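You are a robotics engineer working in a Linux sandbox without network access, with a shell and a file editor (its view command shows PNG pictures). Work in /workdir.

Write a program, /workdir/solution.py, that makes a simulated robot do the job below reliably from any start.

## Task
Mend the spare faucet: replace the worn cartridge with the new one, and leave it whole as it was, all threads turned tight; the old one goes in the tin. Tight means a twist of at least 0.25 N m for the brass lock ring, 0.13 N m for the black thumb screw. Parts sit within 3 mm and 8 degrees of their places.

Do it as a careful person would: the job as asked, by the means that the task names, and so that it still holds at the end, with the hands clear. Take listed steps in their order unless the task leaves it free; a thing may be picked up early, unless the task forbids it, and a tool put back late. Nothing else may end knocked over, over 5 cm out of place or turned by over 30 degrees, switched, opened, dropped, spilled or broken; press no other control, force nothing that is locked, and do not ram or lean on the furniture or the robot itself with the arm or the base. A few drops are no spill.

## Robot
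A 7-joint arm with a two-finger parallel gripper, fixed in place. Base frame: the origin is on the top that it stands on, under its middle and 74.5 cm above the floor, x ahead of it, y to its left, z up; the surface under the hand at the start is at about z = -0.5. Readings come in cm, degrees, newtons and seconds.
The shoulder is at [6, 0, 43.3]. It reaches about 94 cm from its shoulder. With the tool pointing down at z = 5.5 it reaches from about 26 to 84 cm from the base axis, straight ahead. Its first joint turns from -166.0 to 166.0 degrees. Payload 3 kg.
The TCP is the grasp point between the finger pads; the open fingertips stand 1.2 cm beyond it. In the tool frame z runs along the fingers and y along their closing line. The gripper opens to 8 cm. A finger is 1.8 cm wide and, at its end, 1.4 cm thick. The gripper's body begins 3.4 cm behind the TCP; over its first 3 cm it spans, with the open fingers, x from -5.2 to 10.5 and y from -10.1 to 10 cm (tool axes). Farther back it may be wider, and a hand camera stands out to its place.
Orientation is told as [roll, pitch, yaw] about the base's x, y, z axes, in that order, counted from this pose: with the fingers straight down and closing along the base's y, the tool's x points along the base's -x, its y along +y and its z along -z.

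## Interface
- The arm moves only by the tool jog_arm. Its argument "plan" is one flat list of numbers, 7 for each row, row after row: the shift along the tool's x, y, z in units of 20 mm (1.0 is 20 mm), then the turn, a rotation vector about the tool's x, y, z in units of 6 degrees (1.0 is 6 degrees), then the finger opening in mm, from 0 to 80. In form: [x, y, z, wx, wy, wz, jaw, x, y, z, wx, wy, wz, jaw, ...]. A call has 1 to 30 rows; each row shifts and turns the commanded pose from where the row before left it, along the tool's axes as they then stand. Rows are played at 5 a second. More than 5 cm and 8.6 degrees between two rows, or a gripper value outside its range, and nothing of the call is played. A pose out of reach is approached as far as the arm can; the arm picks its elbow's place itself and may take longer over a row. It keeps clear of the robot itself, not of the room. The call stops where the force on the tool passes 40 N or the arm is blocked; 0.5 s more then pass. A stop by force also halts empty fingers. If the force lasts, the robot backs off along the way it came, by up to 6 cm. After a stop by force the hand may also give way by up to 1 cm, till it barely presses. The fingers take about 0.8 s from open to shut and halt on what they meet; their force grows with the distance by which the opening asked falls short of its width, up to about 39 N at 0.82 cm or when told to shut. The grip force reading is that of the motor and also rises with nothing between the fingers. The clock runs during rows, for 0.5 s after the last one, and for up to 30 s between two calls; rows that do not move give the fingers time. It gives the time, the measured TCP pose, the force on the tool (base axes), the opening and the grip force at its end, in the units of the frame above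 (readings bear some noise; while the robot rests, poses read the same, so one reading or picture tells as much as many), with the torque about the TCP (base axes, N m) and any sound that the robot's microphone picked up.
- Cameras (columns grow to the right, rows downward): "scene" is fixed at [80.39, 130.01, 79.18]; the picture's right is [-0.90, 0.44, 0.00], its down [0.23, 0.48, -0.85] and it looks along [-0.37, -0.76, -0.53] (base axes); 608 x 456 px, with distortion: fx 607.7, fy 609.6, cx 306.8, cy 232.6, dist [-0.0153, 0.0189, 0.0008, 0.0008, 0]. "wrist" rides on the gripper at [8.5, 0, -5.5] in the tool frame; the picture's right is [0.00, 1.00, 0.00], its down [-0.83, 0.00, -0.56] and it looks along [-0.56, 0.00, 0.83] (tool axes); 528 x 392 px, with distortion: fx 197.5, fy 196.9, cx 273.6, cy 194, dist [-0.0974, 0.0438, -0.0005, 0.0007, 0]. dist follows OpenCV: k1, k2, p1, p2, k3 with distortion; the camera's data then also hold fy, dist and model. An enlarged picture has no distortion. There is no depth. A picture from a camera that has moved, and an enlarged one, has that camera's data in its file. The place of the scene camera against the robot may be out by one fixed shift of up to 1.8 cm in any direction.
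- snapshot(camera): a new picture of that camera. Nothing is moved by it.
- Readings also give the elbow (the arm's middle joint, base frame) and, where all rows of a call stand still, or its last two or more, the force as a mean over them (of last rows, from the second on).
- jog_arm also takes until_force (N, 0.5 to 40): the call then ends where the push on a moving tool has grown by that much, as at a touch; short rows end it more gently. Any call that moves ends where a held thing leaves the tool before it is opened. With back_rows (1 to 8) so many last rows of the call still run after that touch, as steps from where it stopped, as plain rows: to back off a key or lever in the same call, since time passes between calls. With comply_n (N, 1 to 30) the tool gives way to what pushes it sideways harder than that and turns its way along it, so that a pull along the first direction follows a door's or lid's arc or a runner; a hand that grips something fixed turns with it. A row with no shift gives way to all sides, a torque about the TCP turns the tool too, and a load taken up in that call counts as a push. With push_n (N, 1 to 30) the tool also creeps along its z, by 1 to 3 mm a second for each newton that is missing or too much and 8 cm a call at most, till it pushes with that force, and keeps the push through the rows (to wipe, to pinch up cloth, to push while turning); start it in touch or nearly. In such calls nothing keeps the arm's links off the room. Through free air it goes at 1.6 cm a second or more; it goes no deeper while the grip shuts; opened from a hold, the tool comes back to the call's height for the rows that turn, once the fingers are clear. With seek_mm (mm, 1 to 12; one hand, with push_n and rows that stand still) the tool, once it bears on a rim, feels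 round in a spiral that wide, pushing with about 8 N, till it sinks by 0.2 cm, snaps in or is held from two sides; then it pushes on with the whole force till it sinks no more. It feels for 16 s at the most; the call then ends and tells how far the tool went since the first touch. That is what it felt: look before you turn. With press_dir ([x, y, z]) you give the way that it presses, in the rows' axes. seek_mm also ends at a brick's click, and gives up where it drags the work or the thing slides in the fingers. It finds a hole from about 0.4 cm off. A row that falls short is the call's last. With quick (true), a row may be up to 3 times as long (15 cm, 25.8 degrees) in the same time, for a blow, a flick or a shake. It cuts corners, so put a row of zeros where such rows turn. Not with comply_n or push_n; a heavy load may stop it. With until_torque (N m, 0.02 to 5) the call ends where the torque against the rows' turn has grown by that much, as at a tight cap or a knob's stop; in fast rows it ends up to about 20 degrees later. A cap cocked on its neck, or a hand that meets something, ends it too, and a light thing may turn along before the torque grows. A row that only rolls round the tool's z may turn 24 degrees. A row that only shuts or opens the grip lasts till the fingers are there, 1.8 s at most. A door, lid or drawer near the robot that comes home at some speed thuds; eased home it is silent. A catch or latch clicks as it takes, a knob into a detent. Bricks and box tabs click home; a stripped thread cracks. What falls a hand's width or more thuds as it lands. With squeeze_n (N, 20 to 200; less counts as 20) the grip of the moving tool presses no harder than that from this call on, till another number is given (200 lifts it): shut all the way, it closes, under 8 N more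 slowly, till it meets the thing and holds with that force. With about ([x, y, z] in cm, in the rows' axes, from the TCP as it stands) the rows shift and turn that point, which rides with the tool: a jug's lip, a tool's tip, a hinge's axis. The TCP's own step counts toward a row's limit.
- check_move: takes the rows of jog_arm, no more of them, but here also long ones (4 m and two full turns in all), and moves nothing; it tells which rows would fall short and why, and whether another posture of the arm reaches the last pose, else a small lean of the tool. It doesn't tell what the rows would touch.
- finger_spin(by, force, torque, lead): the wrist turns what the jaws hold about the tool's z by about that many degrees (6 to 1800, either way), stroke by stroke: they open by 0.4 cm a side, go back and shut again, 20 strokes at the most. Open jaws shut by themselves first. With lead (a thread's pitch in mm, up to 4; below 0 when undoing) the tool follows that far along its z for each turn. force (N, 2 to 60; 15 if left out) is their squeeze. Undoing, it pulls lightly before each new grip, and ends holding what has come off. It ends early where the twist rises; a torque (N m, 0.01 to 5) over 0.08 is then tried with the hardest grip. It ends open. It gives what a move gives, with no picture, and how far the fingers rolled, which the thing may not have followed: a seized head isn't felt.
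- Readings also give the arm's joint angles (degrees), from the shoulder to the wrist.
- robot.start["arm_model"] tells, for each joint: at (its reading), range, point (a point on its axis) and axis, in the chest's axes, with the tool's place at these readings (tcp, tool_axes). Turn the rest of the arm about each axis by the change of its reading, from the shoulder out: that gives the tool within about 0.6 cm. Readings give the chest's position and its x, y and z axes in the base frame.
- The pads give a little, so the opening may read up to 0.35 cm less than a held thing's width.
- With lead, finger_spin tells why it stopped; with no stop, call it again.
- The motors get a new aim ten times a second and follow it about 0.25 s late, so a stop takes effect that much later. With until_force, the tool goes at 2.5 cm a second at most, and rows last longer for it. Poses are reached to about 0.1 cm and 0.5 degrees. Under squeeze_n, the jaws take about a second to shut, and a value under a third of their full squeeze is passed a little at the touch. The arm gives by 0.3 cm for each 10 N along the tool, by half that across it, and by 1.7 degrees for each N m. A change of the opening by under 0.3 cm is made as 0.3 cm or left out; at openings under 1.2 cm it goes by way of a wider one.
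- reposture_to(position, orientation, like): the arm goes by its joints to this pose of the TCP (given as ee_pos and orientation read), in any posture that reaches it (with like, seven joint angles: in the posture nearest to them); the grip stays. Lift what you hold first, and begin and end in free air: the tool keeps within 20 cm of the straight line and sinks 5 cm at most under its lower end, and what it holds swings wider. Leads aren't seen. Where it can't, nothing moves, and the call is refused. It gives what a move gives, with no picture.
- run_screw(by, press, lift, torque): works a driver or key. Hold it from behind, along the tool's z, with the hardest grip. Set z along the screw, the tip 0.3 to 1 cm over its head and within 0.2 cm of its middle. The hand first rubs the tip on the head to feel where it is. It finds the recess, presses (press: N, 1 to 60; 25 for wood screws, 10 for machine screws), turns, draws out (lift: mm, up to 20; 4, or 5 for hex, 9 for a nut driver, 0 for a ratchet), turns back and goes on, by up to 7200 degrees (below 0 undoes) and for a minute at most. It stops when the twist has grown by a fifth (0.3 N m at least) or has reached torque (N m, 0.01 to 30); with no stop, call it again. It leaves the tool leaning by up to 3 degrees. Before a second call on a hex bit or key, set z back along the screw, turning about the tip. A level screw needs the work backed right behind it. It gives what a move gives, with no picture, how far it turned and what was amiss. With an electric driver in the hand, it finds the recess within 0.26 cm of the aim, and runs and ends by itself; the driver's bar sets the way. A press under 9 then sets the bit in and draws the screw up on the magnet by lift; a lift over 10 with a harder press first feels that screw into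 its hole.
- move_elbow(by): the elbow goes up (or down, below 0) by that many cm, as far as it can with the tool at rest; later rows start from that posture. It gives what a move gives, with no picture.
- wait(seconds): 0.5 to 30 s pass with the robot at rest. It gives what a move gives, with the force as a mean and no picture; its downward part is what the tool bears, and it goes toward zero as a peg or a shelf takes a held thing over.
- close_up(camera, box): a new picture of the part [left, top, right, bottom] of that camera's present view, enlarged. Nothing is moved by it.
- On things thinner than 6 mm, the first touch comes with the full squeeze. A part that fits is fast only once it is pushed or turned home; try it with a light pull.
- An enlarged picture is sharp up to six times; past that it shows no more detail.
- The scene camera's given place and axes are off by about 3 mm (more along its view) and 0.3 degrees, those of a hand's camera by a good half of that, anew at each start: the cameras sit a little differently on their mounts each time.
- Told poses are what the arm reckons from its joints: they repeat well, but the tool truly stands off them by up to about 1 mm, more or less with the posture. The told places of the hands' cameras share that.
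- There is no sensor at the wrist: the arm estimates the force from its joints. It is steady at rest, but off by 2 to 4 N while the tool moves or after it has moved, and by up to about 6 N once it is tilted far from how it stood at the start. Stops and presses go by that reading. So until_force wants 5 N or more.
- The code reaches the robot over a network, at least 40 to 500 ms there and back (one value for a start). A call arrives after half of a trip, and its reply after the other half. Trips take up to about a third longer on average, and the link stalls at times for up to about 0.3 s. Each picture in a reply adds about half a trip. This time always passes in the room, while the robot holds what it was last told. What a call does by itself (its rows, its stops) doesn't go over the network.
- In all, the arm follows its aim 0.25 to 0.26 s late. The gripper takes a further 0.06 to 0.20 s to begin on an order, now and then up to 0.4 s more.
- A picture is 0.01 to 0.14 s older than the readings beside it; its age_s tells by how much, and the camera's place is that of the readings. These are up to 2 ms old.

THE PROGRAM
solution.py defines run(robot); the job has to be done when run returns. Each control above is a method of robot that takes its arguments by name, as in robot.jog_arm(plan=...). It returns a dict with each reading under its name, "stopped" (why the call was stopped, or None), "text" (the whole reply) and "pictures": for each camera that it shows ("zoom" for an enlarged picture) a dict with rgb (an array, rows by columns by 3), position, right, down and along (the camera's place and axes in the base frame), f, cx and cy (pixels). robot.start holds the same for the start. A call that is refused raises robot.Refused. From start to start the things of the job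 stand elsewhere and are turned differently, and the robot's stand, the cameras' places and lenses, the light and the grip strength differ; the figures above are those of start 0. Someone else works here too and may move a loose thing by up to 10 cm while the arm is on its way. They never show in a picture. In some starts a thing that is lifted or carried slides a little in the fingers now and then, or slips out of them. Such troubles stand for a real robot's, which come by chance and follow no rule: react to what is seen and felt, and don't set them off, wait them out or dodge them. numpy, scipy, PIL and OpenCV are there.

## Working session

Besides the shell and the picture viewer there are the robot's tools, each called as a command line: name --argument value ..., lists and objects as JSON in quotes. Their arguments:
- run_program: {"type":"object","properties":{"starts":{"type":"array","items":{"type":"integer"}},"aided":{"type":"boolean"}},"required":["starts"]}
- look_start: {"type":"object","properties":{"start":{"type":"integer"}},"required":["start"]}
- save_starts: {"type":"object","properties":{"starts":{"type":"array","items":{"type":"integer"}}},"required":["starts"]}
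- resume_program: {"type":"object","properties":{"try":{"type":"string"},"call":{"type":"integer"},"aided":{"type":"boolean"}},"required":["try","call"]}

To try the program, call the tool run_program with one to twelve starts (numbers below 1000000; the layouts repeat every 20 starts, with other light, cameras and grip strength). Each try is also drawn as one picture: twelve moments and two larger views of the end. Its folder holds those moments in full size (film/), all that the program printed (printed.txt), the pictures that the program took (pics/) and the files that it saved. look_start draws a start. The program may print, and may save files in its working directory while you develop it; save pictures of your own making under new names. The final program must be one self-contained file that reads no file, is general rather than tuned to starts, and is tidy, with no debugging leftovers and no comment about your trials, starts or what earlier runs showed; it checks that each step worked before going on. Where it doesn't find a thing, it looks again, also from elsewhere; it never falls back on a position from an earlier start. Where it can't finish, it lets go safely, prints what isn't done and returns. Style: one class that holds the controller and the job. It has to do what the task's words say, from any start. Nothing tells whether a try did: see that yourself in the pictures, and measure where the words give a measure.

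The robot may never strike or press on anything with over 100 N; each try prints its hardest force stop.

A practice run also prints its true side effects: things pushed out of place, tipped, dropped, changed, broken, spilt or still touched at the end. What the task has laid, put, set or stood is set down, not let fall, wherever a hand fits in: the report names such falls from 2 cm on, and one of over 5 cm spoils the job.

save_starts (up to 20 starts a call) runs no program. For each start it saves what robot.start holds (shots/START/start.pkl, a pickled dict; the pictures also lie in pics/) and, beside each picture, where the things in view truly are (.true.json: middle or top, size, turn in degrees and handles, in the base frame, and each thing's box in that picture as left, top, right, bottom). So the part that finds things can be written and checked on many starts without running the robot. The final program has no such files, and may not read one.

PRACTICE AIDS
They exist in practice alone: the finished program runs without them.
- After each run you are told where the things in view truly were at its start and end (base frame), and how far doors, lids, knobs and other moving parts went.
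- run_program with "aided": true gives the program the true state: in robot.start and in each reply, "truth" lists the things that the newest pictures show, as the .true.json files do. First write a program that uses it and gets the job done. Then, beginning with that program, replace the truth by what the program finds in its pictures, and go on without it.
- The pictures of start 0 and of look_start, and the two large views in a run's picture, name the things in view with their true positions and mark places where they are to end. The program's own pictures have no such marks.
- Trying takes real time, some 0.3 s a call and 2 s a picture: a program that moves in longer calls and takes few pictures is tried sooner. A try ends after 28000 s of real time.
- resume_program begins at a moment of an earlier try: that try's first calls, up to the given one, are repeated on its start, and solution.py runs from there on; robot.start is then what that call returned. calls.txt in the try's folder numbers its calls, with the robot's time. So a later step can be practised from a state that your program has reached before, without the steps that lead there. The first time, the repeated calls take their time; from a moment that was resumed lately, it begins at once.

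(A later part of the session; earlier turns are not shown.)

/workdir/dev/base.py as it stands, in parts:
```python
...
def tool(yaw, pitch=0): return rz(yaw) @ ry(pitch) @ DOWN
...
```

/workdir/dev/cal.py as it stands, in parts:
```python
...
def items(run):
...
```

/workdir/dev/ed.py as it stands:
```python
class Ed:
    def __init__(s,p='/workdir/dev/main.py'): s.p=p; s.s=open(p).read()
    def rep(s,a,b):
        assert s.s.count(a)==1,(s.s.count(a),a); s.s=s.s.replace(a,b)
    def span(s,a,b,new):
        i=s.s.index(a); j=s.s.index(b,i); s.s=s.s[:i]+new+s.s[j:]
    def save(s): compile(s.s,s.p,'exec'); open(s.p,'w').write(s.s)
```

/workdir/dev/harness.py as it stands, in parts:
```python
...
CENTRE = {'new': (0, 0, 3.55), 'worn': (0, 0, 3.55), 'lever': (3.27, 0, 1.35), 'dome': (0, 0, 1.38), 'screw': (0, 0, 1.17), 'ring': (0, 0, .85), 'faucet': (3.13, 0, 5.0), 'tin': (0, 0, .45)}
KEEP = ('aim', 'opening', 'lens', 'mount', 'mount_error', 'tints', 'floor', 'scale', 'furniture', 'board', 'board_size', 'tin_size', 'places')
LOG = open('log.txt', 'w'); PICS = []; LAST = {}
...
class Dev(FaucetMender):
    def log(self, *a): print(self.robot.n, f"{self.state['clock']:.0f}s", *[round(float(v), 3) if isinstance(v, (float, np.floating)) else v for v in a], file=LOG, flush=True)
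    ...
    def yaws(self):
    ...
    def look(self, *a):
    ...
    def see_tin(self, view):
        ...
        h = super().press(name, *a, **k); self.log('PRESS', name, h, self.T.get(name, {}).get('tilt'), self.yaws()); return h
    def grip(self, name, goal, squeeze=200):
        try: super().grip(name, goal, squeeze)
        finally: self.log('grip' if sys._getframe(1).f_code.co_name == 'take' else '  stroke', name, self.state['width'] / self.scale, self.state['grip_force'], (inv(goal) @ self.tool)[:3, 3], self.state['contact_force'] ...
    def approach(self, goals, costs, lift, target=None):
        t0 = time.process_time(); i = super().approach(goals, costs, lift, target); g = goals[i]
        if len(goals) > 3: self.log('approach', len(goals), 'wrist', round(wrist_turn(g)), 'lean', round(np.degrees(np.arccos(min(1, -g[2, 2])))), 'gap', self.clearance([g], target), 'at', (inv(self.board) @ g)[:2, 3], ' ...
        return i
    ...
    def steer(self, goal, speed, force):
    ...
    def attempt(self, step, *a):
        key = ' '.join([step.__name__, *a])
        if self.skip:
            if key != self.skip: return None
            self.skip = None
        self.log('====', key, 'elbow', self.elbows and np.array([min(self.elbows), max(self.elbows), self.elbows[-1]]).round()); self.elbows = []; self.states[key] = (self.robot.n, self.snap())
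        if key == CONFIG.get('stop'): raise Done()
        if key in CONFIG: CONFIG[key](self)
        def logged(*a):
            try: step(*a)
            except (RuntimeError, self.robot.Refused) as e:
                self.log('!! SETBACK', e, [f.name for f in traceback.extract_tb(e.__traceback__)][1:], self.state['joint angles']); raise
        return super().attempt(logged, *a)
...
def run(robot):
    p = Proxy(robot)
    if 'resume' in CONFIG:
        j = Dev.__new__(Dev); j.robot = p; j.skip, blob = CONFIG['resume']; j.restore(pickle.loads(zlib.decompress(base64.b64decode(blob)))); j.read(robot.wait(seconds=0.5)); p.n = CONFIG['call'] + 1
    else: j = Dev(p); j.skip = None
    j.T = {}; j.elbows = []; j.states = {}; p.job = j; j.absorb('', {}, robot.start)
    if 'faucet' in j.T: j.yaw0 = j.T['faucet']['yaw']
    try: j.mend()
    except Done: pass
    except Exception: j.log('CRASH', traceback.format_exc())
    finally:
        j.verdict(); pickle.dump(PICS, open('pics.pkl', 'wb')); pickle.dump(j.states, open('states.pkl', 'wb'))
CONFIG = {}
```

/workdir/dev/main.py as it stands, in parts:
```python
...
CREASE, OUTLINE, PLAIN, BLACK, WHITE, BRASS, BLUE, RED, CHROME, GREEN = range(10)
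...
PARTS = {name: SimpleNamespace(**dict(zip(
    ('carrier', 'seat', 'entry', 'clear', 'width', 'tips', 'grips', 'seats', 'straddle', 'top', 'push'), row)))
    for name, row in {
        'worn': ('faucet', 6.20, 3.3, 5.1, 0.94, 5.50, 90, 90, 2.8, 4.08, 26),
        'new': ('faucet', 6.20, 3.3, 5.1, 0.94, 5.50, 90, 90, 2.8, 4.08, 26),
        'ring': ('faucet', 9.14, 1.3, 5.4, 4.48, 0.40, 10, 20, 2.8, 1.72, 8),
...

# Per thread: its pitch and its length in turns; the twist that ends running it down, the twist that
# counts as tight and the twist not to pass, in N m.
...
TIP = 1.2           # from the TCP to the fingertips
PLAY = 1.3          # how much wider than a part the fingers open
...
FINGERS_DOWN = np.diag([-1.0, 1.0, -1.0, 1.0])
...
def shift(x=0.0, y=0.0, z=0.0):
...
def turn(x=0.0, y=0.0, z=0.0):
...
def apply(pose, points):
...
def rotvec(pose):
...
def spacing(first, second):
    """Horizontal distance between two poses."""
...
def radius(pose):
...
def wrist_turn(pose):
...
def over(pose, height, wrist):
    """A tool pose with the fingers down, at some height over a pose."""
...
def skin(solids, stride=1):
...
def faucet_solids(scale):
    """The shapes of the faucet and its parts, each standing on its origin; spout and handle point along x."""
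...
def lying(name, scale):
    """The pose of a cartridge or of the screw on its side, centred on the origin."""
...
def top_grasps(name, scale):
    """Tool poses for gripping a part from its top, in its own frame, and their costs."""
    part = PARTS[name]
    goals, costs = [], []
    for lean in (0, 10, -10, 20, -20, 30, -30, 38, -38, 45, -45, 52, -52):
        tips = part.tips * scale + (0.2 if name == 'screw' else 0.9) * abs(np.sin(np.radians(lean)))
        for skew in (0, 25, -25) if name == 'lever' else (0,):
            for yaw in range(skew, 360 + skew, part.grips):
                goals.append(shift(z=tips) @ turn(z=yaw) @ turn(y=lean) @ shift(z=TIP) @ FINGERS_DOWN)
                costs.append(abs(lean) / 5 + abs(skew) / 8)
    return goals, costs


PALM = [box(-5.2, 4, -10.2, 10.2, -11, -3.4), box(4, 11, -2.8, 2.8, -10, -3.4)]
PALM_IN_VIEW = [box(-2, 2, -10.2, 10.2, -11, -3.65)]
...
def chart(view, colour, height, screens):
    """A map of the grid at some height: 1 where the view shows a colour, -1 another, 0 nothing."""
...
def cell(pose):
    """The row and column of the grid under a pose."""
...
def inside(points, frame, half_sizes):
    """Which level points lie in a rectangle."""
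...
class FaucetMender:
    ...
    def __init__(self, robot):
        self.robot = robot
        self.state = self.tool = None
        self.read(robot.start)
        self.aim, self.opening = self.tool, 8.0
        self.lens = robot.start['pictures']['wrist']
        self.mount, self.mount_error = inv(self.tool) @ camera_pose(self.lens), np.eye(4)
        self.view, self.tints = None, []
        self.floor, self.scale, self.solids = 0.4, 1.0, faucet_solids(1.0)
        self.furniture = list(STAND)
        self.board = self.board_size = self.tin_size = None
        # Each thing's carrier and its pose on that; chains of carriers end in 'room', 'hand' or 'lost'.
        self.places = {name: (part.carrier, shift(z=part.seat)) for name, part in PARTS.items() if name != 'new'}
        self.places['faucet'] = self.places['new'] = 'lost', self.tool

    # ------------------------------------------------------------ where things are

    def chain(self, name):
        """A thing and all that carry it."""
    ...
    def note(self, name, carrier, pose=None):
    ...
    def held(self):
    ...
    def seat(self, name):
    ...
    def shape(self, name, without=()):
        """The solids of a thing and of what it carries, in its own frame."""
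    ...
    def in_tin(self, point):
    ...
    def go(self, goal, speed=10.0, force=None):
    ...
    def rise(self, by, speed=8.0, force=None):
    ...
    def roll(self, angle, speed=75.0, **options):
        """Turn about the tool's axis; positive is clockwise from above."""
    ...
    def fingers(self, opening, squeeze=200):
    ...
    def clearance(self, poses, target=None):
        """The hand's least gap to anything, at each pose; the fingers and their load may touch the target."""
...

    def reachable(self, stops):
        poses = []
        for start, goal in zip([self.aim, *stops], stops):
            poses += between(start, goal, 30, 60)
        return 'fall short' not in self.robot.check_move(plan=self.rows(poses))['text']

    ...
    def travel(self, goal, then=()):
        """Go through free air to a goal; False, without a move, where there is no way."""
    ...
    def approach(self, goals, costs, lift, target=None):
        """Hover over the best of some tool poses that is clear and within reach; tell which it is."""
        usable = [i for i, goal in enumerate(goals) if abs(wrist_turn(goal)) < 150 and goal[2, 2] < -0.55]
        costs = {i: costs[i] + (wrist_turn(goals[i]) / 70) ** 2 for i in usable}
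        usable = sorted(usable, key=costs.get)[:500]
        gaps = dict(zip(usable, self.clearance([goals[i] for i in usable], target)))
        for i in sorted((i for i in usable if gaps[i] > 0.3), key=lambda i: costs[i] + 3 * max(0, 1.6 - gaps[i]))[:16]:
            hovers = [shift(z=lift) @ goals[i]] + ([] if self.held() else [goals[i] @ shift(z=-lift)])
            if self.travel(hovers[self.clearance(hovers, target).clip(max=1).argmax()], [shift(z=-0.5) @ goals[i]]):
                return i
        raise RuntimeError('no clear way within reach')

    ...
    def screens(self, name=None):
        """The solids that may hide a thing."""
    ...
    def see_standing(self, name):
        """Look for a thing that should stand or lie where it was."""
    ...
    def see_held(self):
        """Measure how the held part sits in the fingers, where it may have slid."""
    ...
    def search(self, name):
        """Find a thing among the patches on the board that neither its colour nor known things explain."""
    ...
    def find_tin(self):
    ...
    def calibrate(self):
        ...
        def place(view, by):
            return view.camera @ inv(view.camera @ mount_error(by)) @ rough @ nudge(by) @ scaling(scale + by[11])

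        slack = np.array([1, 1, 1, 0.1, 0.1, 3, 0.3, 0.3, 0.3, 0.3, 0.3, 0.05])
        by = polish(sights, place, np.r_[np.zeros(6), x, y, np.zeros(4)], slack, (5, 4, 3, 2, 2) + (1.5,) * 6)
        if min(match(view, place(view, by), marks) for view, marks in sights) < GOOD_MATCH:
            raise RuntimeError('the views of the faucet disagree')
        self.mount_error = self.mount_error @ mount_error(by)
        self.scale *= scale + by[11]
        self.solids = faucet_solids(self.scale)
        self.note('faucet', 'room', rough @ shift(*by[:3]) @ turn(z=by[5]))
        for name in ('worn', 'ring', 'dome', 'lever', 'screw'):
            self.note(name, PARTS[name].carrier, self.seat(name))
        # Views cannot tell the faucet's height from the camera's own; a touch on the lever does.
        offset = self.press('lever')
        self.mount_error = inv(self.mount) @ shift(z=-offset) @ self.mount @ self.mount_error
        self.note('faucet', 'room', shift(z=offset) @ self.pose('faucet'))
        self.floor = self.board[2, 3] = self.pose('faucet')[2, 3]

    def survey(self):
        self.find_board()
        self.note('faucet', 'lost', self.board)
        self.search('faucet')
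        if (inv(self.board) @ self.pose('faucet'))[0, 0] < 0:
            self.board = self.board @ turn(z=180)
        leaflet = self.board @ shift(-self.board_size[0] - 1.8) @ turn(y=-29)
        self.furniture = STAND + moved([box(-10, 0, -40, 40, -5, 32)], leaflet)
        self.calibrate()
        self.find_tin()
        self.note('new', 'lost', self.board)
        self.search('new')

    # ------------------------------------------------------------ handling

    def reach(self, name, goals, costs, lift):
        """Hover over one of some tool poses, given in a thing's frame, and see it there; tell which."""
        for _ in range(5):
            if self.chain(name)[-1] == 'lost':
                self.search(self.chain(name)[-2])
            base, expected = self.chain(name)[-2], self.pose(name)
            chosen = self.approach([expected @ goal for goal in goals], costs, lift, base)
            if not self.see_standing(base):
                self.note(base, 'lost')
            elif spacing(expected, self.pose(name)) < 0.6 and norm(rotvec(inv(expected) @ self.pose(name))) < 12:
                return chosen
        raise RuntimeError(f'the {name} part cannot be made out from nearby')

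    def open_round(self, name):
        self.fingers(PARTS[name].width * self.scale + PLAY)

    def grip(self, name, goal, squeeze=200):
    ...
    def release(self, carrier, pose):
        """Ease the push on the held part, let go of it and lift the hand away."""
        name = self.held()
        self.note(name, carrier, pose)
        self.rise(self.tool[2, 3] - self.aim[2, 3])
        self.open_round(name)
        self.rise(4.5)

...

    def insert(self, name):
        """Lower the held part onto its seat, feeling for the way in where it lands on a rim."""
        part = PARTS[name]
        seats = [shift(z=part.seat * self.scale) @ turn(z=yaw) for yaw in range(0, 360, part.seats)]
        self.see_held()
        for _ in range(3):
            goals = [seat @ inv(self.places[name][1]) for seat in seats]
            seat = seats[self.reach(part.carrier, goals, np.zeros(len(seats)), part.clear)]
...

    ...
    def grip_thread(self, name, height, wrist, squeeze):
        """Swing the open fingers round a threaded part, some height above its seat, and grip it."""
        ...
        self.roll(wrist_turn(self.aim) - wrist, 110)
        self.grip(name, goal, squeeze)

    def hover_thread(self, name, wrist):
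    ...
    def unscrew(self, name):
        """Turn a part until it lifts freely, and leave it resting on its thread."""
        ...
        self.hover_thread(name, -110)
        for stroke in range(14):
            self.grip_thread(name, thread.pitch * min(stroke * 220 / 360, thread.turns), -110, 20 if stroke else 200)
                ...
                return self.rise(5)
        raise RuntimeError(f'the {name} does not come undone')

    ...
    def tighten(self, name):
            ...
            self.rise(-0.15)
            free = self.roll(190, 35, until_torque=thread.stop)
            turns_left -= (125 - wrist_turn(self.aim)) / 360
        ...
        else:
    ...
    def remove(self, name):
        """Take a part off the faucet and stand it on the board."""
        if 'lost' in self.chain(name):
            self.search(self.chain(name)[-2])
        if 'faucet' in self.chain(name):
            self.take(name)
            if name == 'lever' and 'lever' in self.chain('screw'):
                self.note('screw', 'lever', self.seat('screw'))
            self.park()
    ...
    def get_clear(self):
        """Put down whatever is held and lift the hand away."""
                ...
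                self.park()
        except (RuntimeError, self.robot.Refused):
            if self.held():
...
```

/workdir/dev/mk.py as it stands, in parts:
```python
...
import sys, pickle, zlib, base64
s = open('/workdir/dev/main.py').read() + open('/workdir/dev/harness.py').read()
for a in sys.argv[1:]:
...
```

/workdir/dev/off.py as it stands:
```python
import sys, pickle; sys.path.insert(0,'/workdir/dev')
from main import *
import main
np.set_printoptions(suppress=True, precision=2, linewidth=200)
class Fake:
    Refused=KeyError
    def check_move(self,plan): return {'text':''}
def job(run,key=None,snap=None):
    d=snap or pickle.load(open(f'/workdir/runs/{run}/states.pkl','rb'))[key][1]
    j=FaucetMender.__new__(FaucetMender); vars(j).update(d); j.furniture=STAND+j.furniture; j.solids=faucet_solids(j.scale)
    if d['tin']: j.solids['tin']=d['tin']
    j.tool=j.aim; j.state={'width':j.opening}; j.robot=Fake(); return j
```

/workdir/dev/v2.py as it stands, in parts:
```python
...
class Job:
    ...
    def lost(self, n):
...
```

```bash
cd /workdir && grep -h -B2 MOVED runs/029_start{23,33}/log.txt | cut -c1-150; python3 - <<'E'
import sys; sys.path.insert(0,'dev')
from ed import Ed
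e=Ed()
e.rep('''    """Tool poses for gripping a part from its top, in its own frame, and their costs."""''','''    """Tool poses for gripping a part from its top, in its own frame, their costs and the part's width there."""''')
e.rep('''    return goals, costs


''','''    return goals, costs, part.width * scale


def spare_grasps(name, scale):
    """The same for just shifting a part: the lever by its handle, anything that lies on its side by its body."""
    hold, width = {'lever': (shift(5 * scale, 0, 2.4), 1.82),
                   'screw': (shift(-0.6, 0, 1.8 * scale) @ turn(y=-90), 1.99)}.get(
        name, (shift(-0.3, 0, 2.8 * scale) @ turn(y=-90), 3.3))
    leans = (0, 15, -15, 30, -30, 40, -40)
    goals = [hold @ turn(z=yaw) @ turn(y=lean) @ FINGERS_DOWN for yaw in (0, 180) for lean in leans]
    return goals, np.abs(2 * leans) / 5, width * scale


''')
e.rep("""        usable = [i for i, goal in enumerate(goals) if abs(wrist_turn(goal)) < 150 and goal[2, 2] < -0.55]
        costs = {i: costs[i] + (wrist_turn(goals[i]) / 70) ** 2 for i in usable}
""","""        usable = [i for i, goal in enumerate(goals)
                  if abs(wrist_turn(goal)) < 150 and goal[2, 2] < -0.55 and abs(goal[2, 1]) < 0.2]
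        costs = {i: costs[i] + (wrist_turn(goals[i]) / 70) ** 2 + self.dice.uniform(0, self.setbacks) for i in usable}
""")
e.rep("raise RuntimeError('no clear way within reach')","raise LookupError('no clear way within reach')")
e.rep("""        self.robot = robot
""","""        self.robot = robot
        self.troubles = RuntimeError, LookupError, robot.Refused
        self.setbacks, self.dice = 0, np.random.default_rng(0)
""")
e.rep("""'lost', self.tool

""","""'lost', self.tool
        self.threaded = set(THREADS)

""")
e.rep("""        self.search('new')

""","""        self.search('new')
        # With the lever's height known by touch, a touch on the board settles the size of things.
        spots, costs = self.free_spots([[0, 0, 0]])
        offset = self.touch([spot @ shift(z=TIP) @ FINGERS_DOWN for spot in spots], costs, 8)
        self.settle(self.floor + offset, self.scale - offset / (PARTS['lever'].seat + PARTS['lever'].top))

""")
e.span("        self.scale *= scale + by[11]","    def survey",'''        self.note('faucet', 'room', rough @ shift(*by[:3]) @ turn(z=by[5]))
        self.settle(self.pose('faucet')[2, 3], self.scale * (scale + by[11]))
        # Views cannot tell the faucet's height from the camera's own; a touch on the lever does.
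        offset = self.press('lever')
        self.mount_error = inv(self.mount) @ shift(z=-offset) @ self.mount @ self.mount_error
        self.settle(self.floor + offset, self.scale)

    def settle(self, floor, scale):
        """Adopt a new height of the board and a new size of the parts."""
        if abs(floor - self.floor) > 2 or abs(scale - 1) > 0.15:
            raise RuntimeError('the measures of the faucet disagree')
        for name, (carrier, relative) in self.places.items():
            relative[2, 3] = PARTS[name].seat * scale if carrier in ('faucet', 'lever') else floor
        self.floor = self.board[2, 3] = floor
        self.scale = scale
        self.solids.update(faucet_solids(scale))

''')
e.rep("'lost', self.tool\n","'lost', np.eye(4)\n")
e.span("    def reach(","    def insert(",'''    def find(self, name):
        """Search for a part, or for what carries it, if that is lost."""
        if 'lost' in self.chain(name):
            self.search(self.chain(name)[-2])

    def reach(self, name, goals, costs, lift):
        """Hover over one of some tool poses, given in a thing's frame, and see it there; tell which."""
        for _ in range(5):
            self.find(name)
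            base, expected = self.chain(name)[-2], self.pose(name)
            chosen = self.approach([expected @ goal for goal in goals], costs, lift, base)
            if not self.see_standing(base):
                self.note(base, 'lost')
            elif spacing(expected, self.pose(name)) < 0.6 and norm(rotvec(inv(expected) @ self.pose(name))) < 12:
                return chosen
        raise RuntimeError(f'the {name} part cannot be made out from nearby')

    def grip(self, goal, width, squeeze=200):
        """Bring the open fingers round a part of some width and close them on it."""
        if spacing(self.aim, goal) < 1:
            self.go(shift(z=max(self.aim[2, 3] - goal[2, 3], 0)) @ goal)
        if not self.go(goal, 2.5, 8) and self.tool[2, 3] > goal[2, 3] + 0.3:
            raise RuntimeError('the fingers met something on their way to a part')
        self.fingers(0, squeeze)
        if abs(self.state['width'] - width) > 0.25:
            raise RuntimeError('the fingers missed a part')

    def let_go(self):
        self.fingers(self.state['width'] + PLAY)

    def back_off(self, by, speed, target=None):
        """Move up, straight or along the fingers, whichever leaves more room."""
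        self.go(self.roomiest([shift(z=by) @ self.aim, self.aim @ shift(z=-by)], target), speed)

    def release(self, carrier, pose):
        """Ease the push on the held part, let go of it and lift the hand away."""
        name = self.held()
        self.note(name, carrier, pose)
        self.rise(self.tool[2, 3] - self.aim[2, 3])
        self.let_go()
        self.back_off(4.5, 8, self.chain(name)[-2])

    def touch(self, goals, costs, force):
        """Push down with the fingertips at the best of some tool poses; tell how far above it they stop."""
        goal = goals[self.approach(goals, costs, 4.5, 'faucet')]
        if self.steer(shift(z=1.2) @ goal, 2.5, 8):
            self.steer(shift(z=-1.8) @ goal, 0.8, force)
        height = self.tool[2, 3] - goal[2, 3]
        self.go(shift(z=max(height, 0) + 4.5) @ goal)
        return height

    def press(self, name, wrist=0):
        """Press on a fitted part; tell how far above its seat it stands."""
        part = PARTS[name]
        goals = [self.seat(name) @ turn(z=yaw) @ shift(z=part.top * self.scale + TIP) @ FINGERS_DOWN
                 for yaw in range(0, 360, part.grips)]
        self.fingers(part.straddle * self.scale)
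        return self.touch(goals, [abs(wrist_turn(goal) - wrist) / 10 for goal in goals], part.push)

    def pick(self, name, goals, costs, width):
        """Grip a part with the best of some grasps and lift it clear."""
        self.fingers(width + PLAY)
        chosen = self.reach(name, goals, costs, 5 if 'faucet' in self.chain(name) else 3.5)
        carrier, pose, fitted = self.places[name][0], self.pose(name), 'faucet' in self.chain(name)
        self.grip(pose @ goals[chosen], width)
        self.note(name, 'hand')
        self.places[name][1][1, 3] = 0
        if not fitted:
            self.back_off(1.8, 3)
        elif not (self.rise(0.8, 0.5, 14 if name in FASTENERS else 32)
                  and self.rise(max(PARTS[name].clear - self.height(name), 0), 1.5, 32)):
            self.go(pose @ goals[chosen], 1.5, 10)
            self.release(carrier, pose)
            self.threaded.add(FASTENERS.get(name, name))
            raise RuntimeError(f'the {name} part does not come off')

    def take(self, name):
        """Get a part into a grip from above, by way of the board where it is cramped or lies on its side."""
        for _ in range(4):
            if FASTENERS.get(name) in self.threaded:
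                self.unscrew(FASTENERS[name])
            try:
                self.pick(name, *top_grasps(name, self.scale))
            except LookupError:
                self.pick(name, *spare_grasps(name, self.scale))
                self.park(on_side=name != 'lever')
                continue
            if name == 'screw' or self.places[name][1][2, 2] < -0.82:
                return
            self.park()
        raise RuntimeError(f'the {name} part cannot be gripped from above')

    def set_down(self, spots, costs, lift, target=None):
        """Set the held part on the best of some spots."""
        name = self.held()
        self.see_held()
        spot = spots[self.approach([spot @ inv(self.places[name][1]) for spot in spots], costs, lift, target)]
        self.see_held()
        if target == 'tin' and not (self.see_tin(self.look()) and self.in_tin(spot[:2, 3])):
            raise RuntimeError('the tin is not where it was')
        goal = spot @ inv(self.places[name][1])
        self.go(shift(z=lift) @ goal)
        self.go(shift(z=0.6) @ goal, 2.5, 6)
        self.go(shift(z=-1.4) @ goal, 0.8, 6)
        if self.tool[2, 3] > goal[2, 3] + 0.9:
            raise RuntimeError(f'something lies under the {name} part')
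        self.release('room', shift(*(self.pose(name) - spot)[:2, 3]) @ spot)
        if not self.see_standing(name):
            self.search(name)

    def free_spots(self, extent):
        """Poses on the board with room for something that spans some points, and their costs."""
        things = skin(self.shape('room'), 9)
        tall = things[things[:, 2] > self.floor + 4.5]
        green = ndimage.uniform_filter(1.0 * chart(self.look(), GREEN, self.floor, self.screens()), 12)
        wide, long = self.board_size - 5
        spots, costs = [], []
        for x, y, yaw in product(np.arange(wide, 3 - wide, -2), np.arange(-long, long, 2), range(0, 360, 45)):
            spot = self.board @ shift(x, y) @ turn(z=yaw)
            points = apply(spot, np.array(extent))[:, :2]
            room, elbow_room = (norm(points[:, None] - others[:, :2], axis=-1).min() for others in (things, tall))
            if room > 5 and 29 < radius(spot) < 72 and inside(points, self.board, self.board_size - 3).all():
                spots.append(spot)
                costs.append(max(0, 7 - room) + max(0, 12 - elbow_room) / 2 + max(0, 4 - x) / 2 - green[cell(spot)]
                             + max(0, abs(radius(spot) - 50) - 17) / 2 + spacing(spot, self.tool) / 20)
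        return spots, costs

    def park(self, on_side=False):
        """Stand the held part on a roomy place, or lay it so that the hand can come at its top."""
        name = self.held()
        spots, costs = self.free_spots([[x, 0, 0] for x in ((0, 4, 7.5) if name == 'lever' or on_side else (0,))])
        if on_side:
            spots = [spot @ lying(name, self.scale) for spot in spots]
            grasp = max(top_grasps(name, self.scale)[0], key=lambda goal: goal[0, 2] - goal[0, 0])
            goals = [spot @ grasp for spot in spots]
            costs += np.square([(wrist_turn(goal) + 45) / 40 for goal in goals]) + 50 * (self.clearance(goals) < 0.8)
        self.set_down(spots, costs, 1.5)

''')
e.rep("""            if self.travel(hovers[self.clearance(hovers, target).clip(max=1).argmax()], [shift(z=-0.5) @ goals[i]]):""","""            if self.travel(self.roomiest(hovers, target), [shift(z=-0.5) @ goals[i]]):""")
e.rep("""    def reachable(self""",'''    def roomiest(self, poses, target):
        """The first of some tool poses that has ample room, or else the one with the most."""
        return poses[self.clearance(poses, target).clip(max=1).argmax()]

    def reachable(self''')
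e.span("# Per thread:","TIP = ",'''# Per thread: its pitch and its length in turns; the twist that counts as tight and the twist not to pass.
THREADS = {'ring': SimpleNamespace(pitch=0.15, turns=3.2, tight=0.3, ample=0.42),
           'screw': SimpleNamespace(pitch=0.07, turns=4.3, tight=0.15, ample=0.35)}
FASTENERS = {'lever': 'screw', 'ring': 'ring'}
RUNNING_TWIST = 0.3  # N m; much more would turn the whole faucet

''')
e.rep("        self.grip(name, goal, squeeze)\n","        self.grip(goal, PARTS[name].width * self.scale, squeeze)\n")
e.rep("""        self.open_round(name)
        goal = over(""","""        self.fingers(PARTS[name].width * self.scale + PLAY)
        goal = over(""")
e.span("        for stroke in range(14):","        raise RuntimeError(f'the {name} does not come undone')",'''        self.grip_thread(name, 0, -110, 200)
        self.roll(-45, 25)
        self.let_go()
        for stroke in range(14):
            self.grip_thread(name, thread.pitch * min(stroke * 220 / 360, thread.turns), -110, 20)
            free = self.roll(-220, until_torque=RUNNING_TWIST)
            loose = (stroke > 2 or not free) and self.rise(0.6, 0.6, 7)
            if loose:
                self.rise(-0.5, 1.0)
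            self.let_go()
            if loose:
                self.note(name, PARTS[name].carrier, shift(z=thread.pitch * thread.turns) @ self.seat(name))
                self.threaded.remove(name)
                return self.rise(5)
''')
e.rep("until_torque=thread.stop","until_torque=RUNNING_TWIST")
e.s=e.s.replace("self.open_round(name)","self.let_go()")
e.s=e.s.replace("""        if 'lost' in self.chain(name):
            self.search(self.chain(name)[-2])
        if""","""        self.find(name)
        if""")
e.rep("""            self.take(name)
            self.find_tin()
""","""            if self.setbacks:
                self.find_tin()
            self.take(name)
""")
e.rep("except (RuntimeError, self.robot.Refused):","except self.troubles:")
e.rep("except (RuntimeError, self.robot.Refused) as","except self.troubles as")
e.rep("""        for _ in range(5):
            try:
                if setback:""","""        for self.setbacks in range(6):
            try:
                if setback:""")
e.save()
h=Ed('dev/harness.py')
h.span("    def grip(self, name","    def approach(",'''    def grip(self, goal, width, squeeze=200):
        name = sys._getframe(1).f_locals.get('name')
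        try: super().grip(goal, width, squeeze)
        finally: self.log('grip' if sys._getframe(1).f_code.co_name == 'pick' else '  stroke', name, self.state['width'] / self.scale, self.state['grip_force'], (inv(goal) @ self.tool)[:3, 3], self.state['contact_force'], self.T.get(name, {}).get('yaw'), self.yaws())
    def survey(self):
        super().survey(); self.log('SURVEY', self.scale, 'floor', self.floor, self.T.get('faucet', {}).get('foot_top_z'))
''')
h.rep("except (RuntimeError, self.robot.Refused) as e","except self.troubles as e")
h.rep("'tin_size', 'places')","'tin_size', 'places', 'threaded')")
h.rep("j = Dev.__new__(Dev); j.robot = p;","j = Dev.__new__(Dev); j.robot = p; j.troubles = RuntimeError, LookupError, robot.Refused; j.setbacks, j.dice = 0, np.random.default_rng(0); j.threaded = set();")
h.rep("self.elbows = [];","self.elbows = []; abs(self.state['joint angles'][2]) > 50 and self.log('!! POSTURE', self.state['joint angles']);")
h.save()
o=Ed('dev/off.py'); o.rep("j.robot=Fake();","j.robot=Fake(); j.setbacks=0; j.dice=np.random.default_rng(0);"); o.save()
E
cat > dev/x2.py <<'E'
def hook(j):
    j.aim = j.tool; j.opening = 0; j.note('ring', 'lost', shift(z=2) @ j.seat('ring')); j.get_clear()
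CONFIG['remove ring'] = hook
E
python3 dev/mk.py "resume=029_start31:remove ring" extra=dev/x2.py "stop=discard worn"
```

```text
549 760s PRESS ring -0.032 0 F-141 L0/0 N-1
549 760s ==== fit dome elbow [-10.   9.   0.]
553 763s !! MOVED dome [57.4 38.7  1.6] [56.  31.7  1.6] 0 tool [57.39 38.49 16.52]
--
285 453s PRESS new 0.011 1 F-143 L-45/0 N0
285 453s ==== fit ring elbow [-2.  1. -1.]
289 457s !! MOVED ring [41.9 41.3  1.2] [35.6 33.6  1.2] 0 tool [41.92 41.18 18.07]
resume at call 148
```

resume_program --try "029_start31" --call 194 --aided true

```text
start 31: the program ran to its end; ended at 371 s after 31 calls; force stops 0; side effects: none; picture: runs/030_start31/film.png
truly, at the start (base frame, cm): new cartridge middle [43.1, 17.2, 3.7], turned 125.0 degrees; tap lever middle [47.4, 28.9, 13.3], turned -142.0 degrees; chrome dome middle [49.4, 26.3, 10.5], turned -142.0 degrees; black thumb screw middle [49.4, 26.3, 14.0], turned -85.0 degrees; scrap top [59.9, 45.7, 0.5], turned -142.0 degrees; spare faucet middle [47.5, 28.7, 5.2], turned -142.0 degrees; tap parts board middle [46.2, 30.4, -0.3], turned -142.0 degrees; tin middle [59.9, 45.7, 1.4], turned -142.0 degrees
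truly, at the end (base frame, cm): new cartridge middle [43.1, 17.2, 3.7], turned 125.0 degrees; tap lever middle [32.9, 28.4, 1.5], turned 173.0 degrees; brass lock ring middle [23.4, 23.4, 1.0], turned -22.0 degrees; chrome dome middle [32.8, 15.1, 1.5], turned 174.0 degrees; black thumb screw middle [32.5, 25.0, 2.0], turned -115.0 degrees; worn cartridge middle [49.4, 26.2, 9.9], turned -143.0 degrees; scrap top [59.9, 45.7, 0.5], turned -142.0 degrees; tap parts board middle [46.2, 30.4, -0.3], turned -142.0 degrees; spare faucet middle [47.5, 28.7, 5.2], turned -143.0 degrees; tin middle [59.9, 45.7, 1.4], turned -142.0 degrees
```

```bash
cd /workdir && cut -c1-200 runs/030_start31/log.txt
```

```text
149 325s STOP stopped in row 10: the held thing left the tool; the commanded pose is  0.06 -24.9
149 325s ==== remove ring elbow [-1. -1. -1.]
156 330s see #1 ring lost 0.646 err [-0.03  0.16 -0.08] tilt 2.0/0  0.5s
160 340s approach 468 wrist 5 lean 2 gap [0.96] at [-5.08 -0.32] r 51 0.2s
161 340s see #2 faucet room 0.591 err [ 0.04  0.02 -0.07] tilt 0.0/0 yaw -0.8  1.1s
164 346s grip ring 4.457 41.4 [ 0.06 -0.    0.04] [3.7, 0.9, 1.4] -108.0 F-143 L-44/0 N-2
168 352s see #4 ring hand 0.599 err [ 0.02 -0.1   0.04] tilt 0.2/0 chg [ 0.14 -0.04 -0.09] [0.2 1.8 0. ] 0.4s
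171 363s approach 80 wrist 69 lean 2 gap [1.13] at [ 8.69 21.83] r 29 0.1s
172 363s see #5 ring hand 0.67 err [ 0.07 -0.03  0.03] tilt 0.6/1 chg [ 0.04  0.03 -0.  ] [-0.2  0.4  0. ] 0.4s
175 368s release ring room dz -0.004 [0.8, 0.5, 0.5] tilt 0 F-143 L-44/0 N-2
179 371s see #6 ring room 0.609 err [ 0.08  0.01 -0.04] tilt 0.0/0  0.4s
179 371s ==== discard worn elbow [-2. 17. 13.]
179 371s END {'new': (-6.23, 0), 'ring': (-9.19, 0), 'dome': (-8.99, 0), 'lever': (-11.99, 0), 'screw': (-12.03, 0)} lever yaw 316.0 new yaw -2.0 worn [-10.5 -19.5   9.4] faucet 0.0
```

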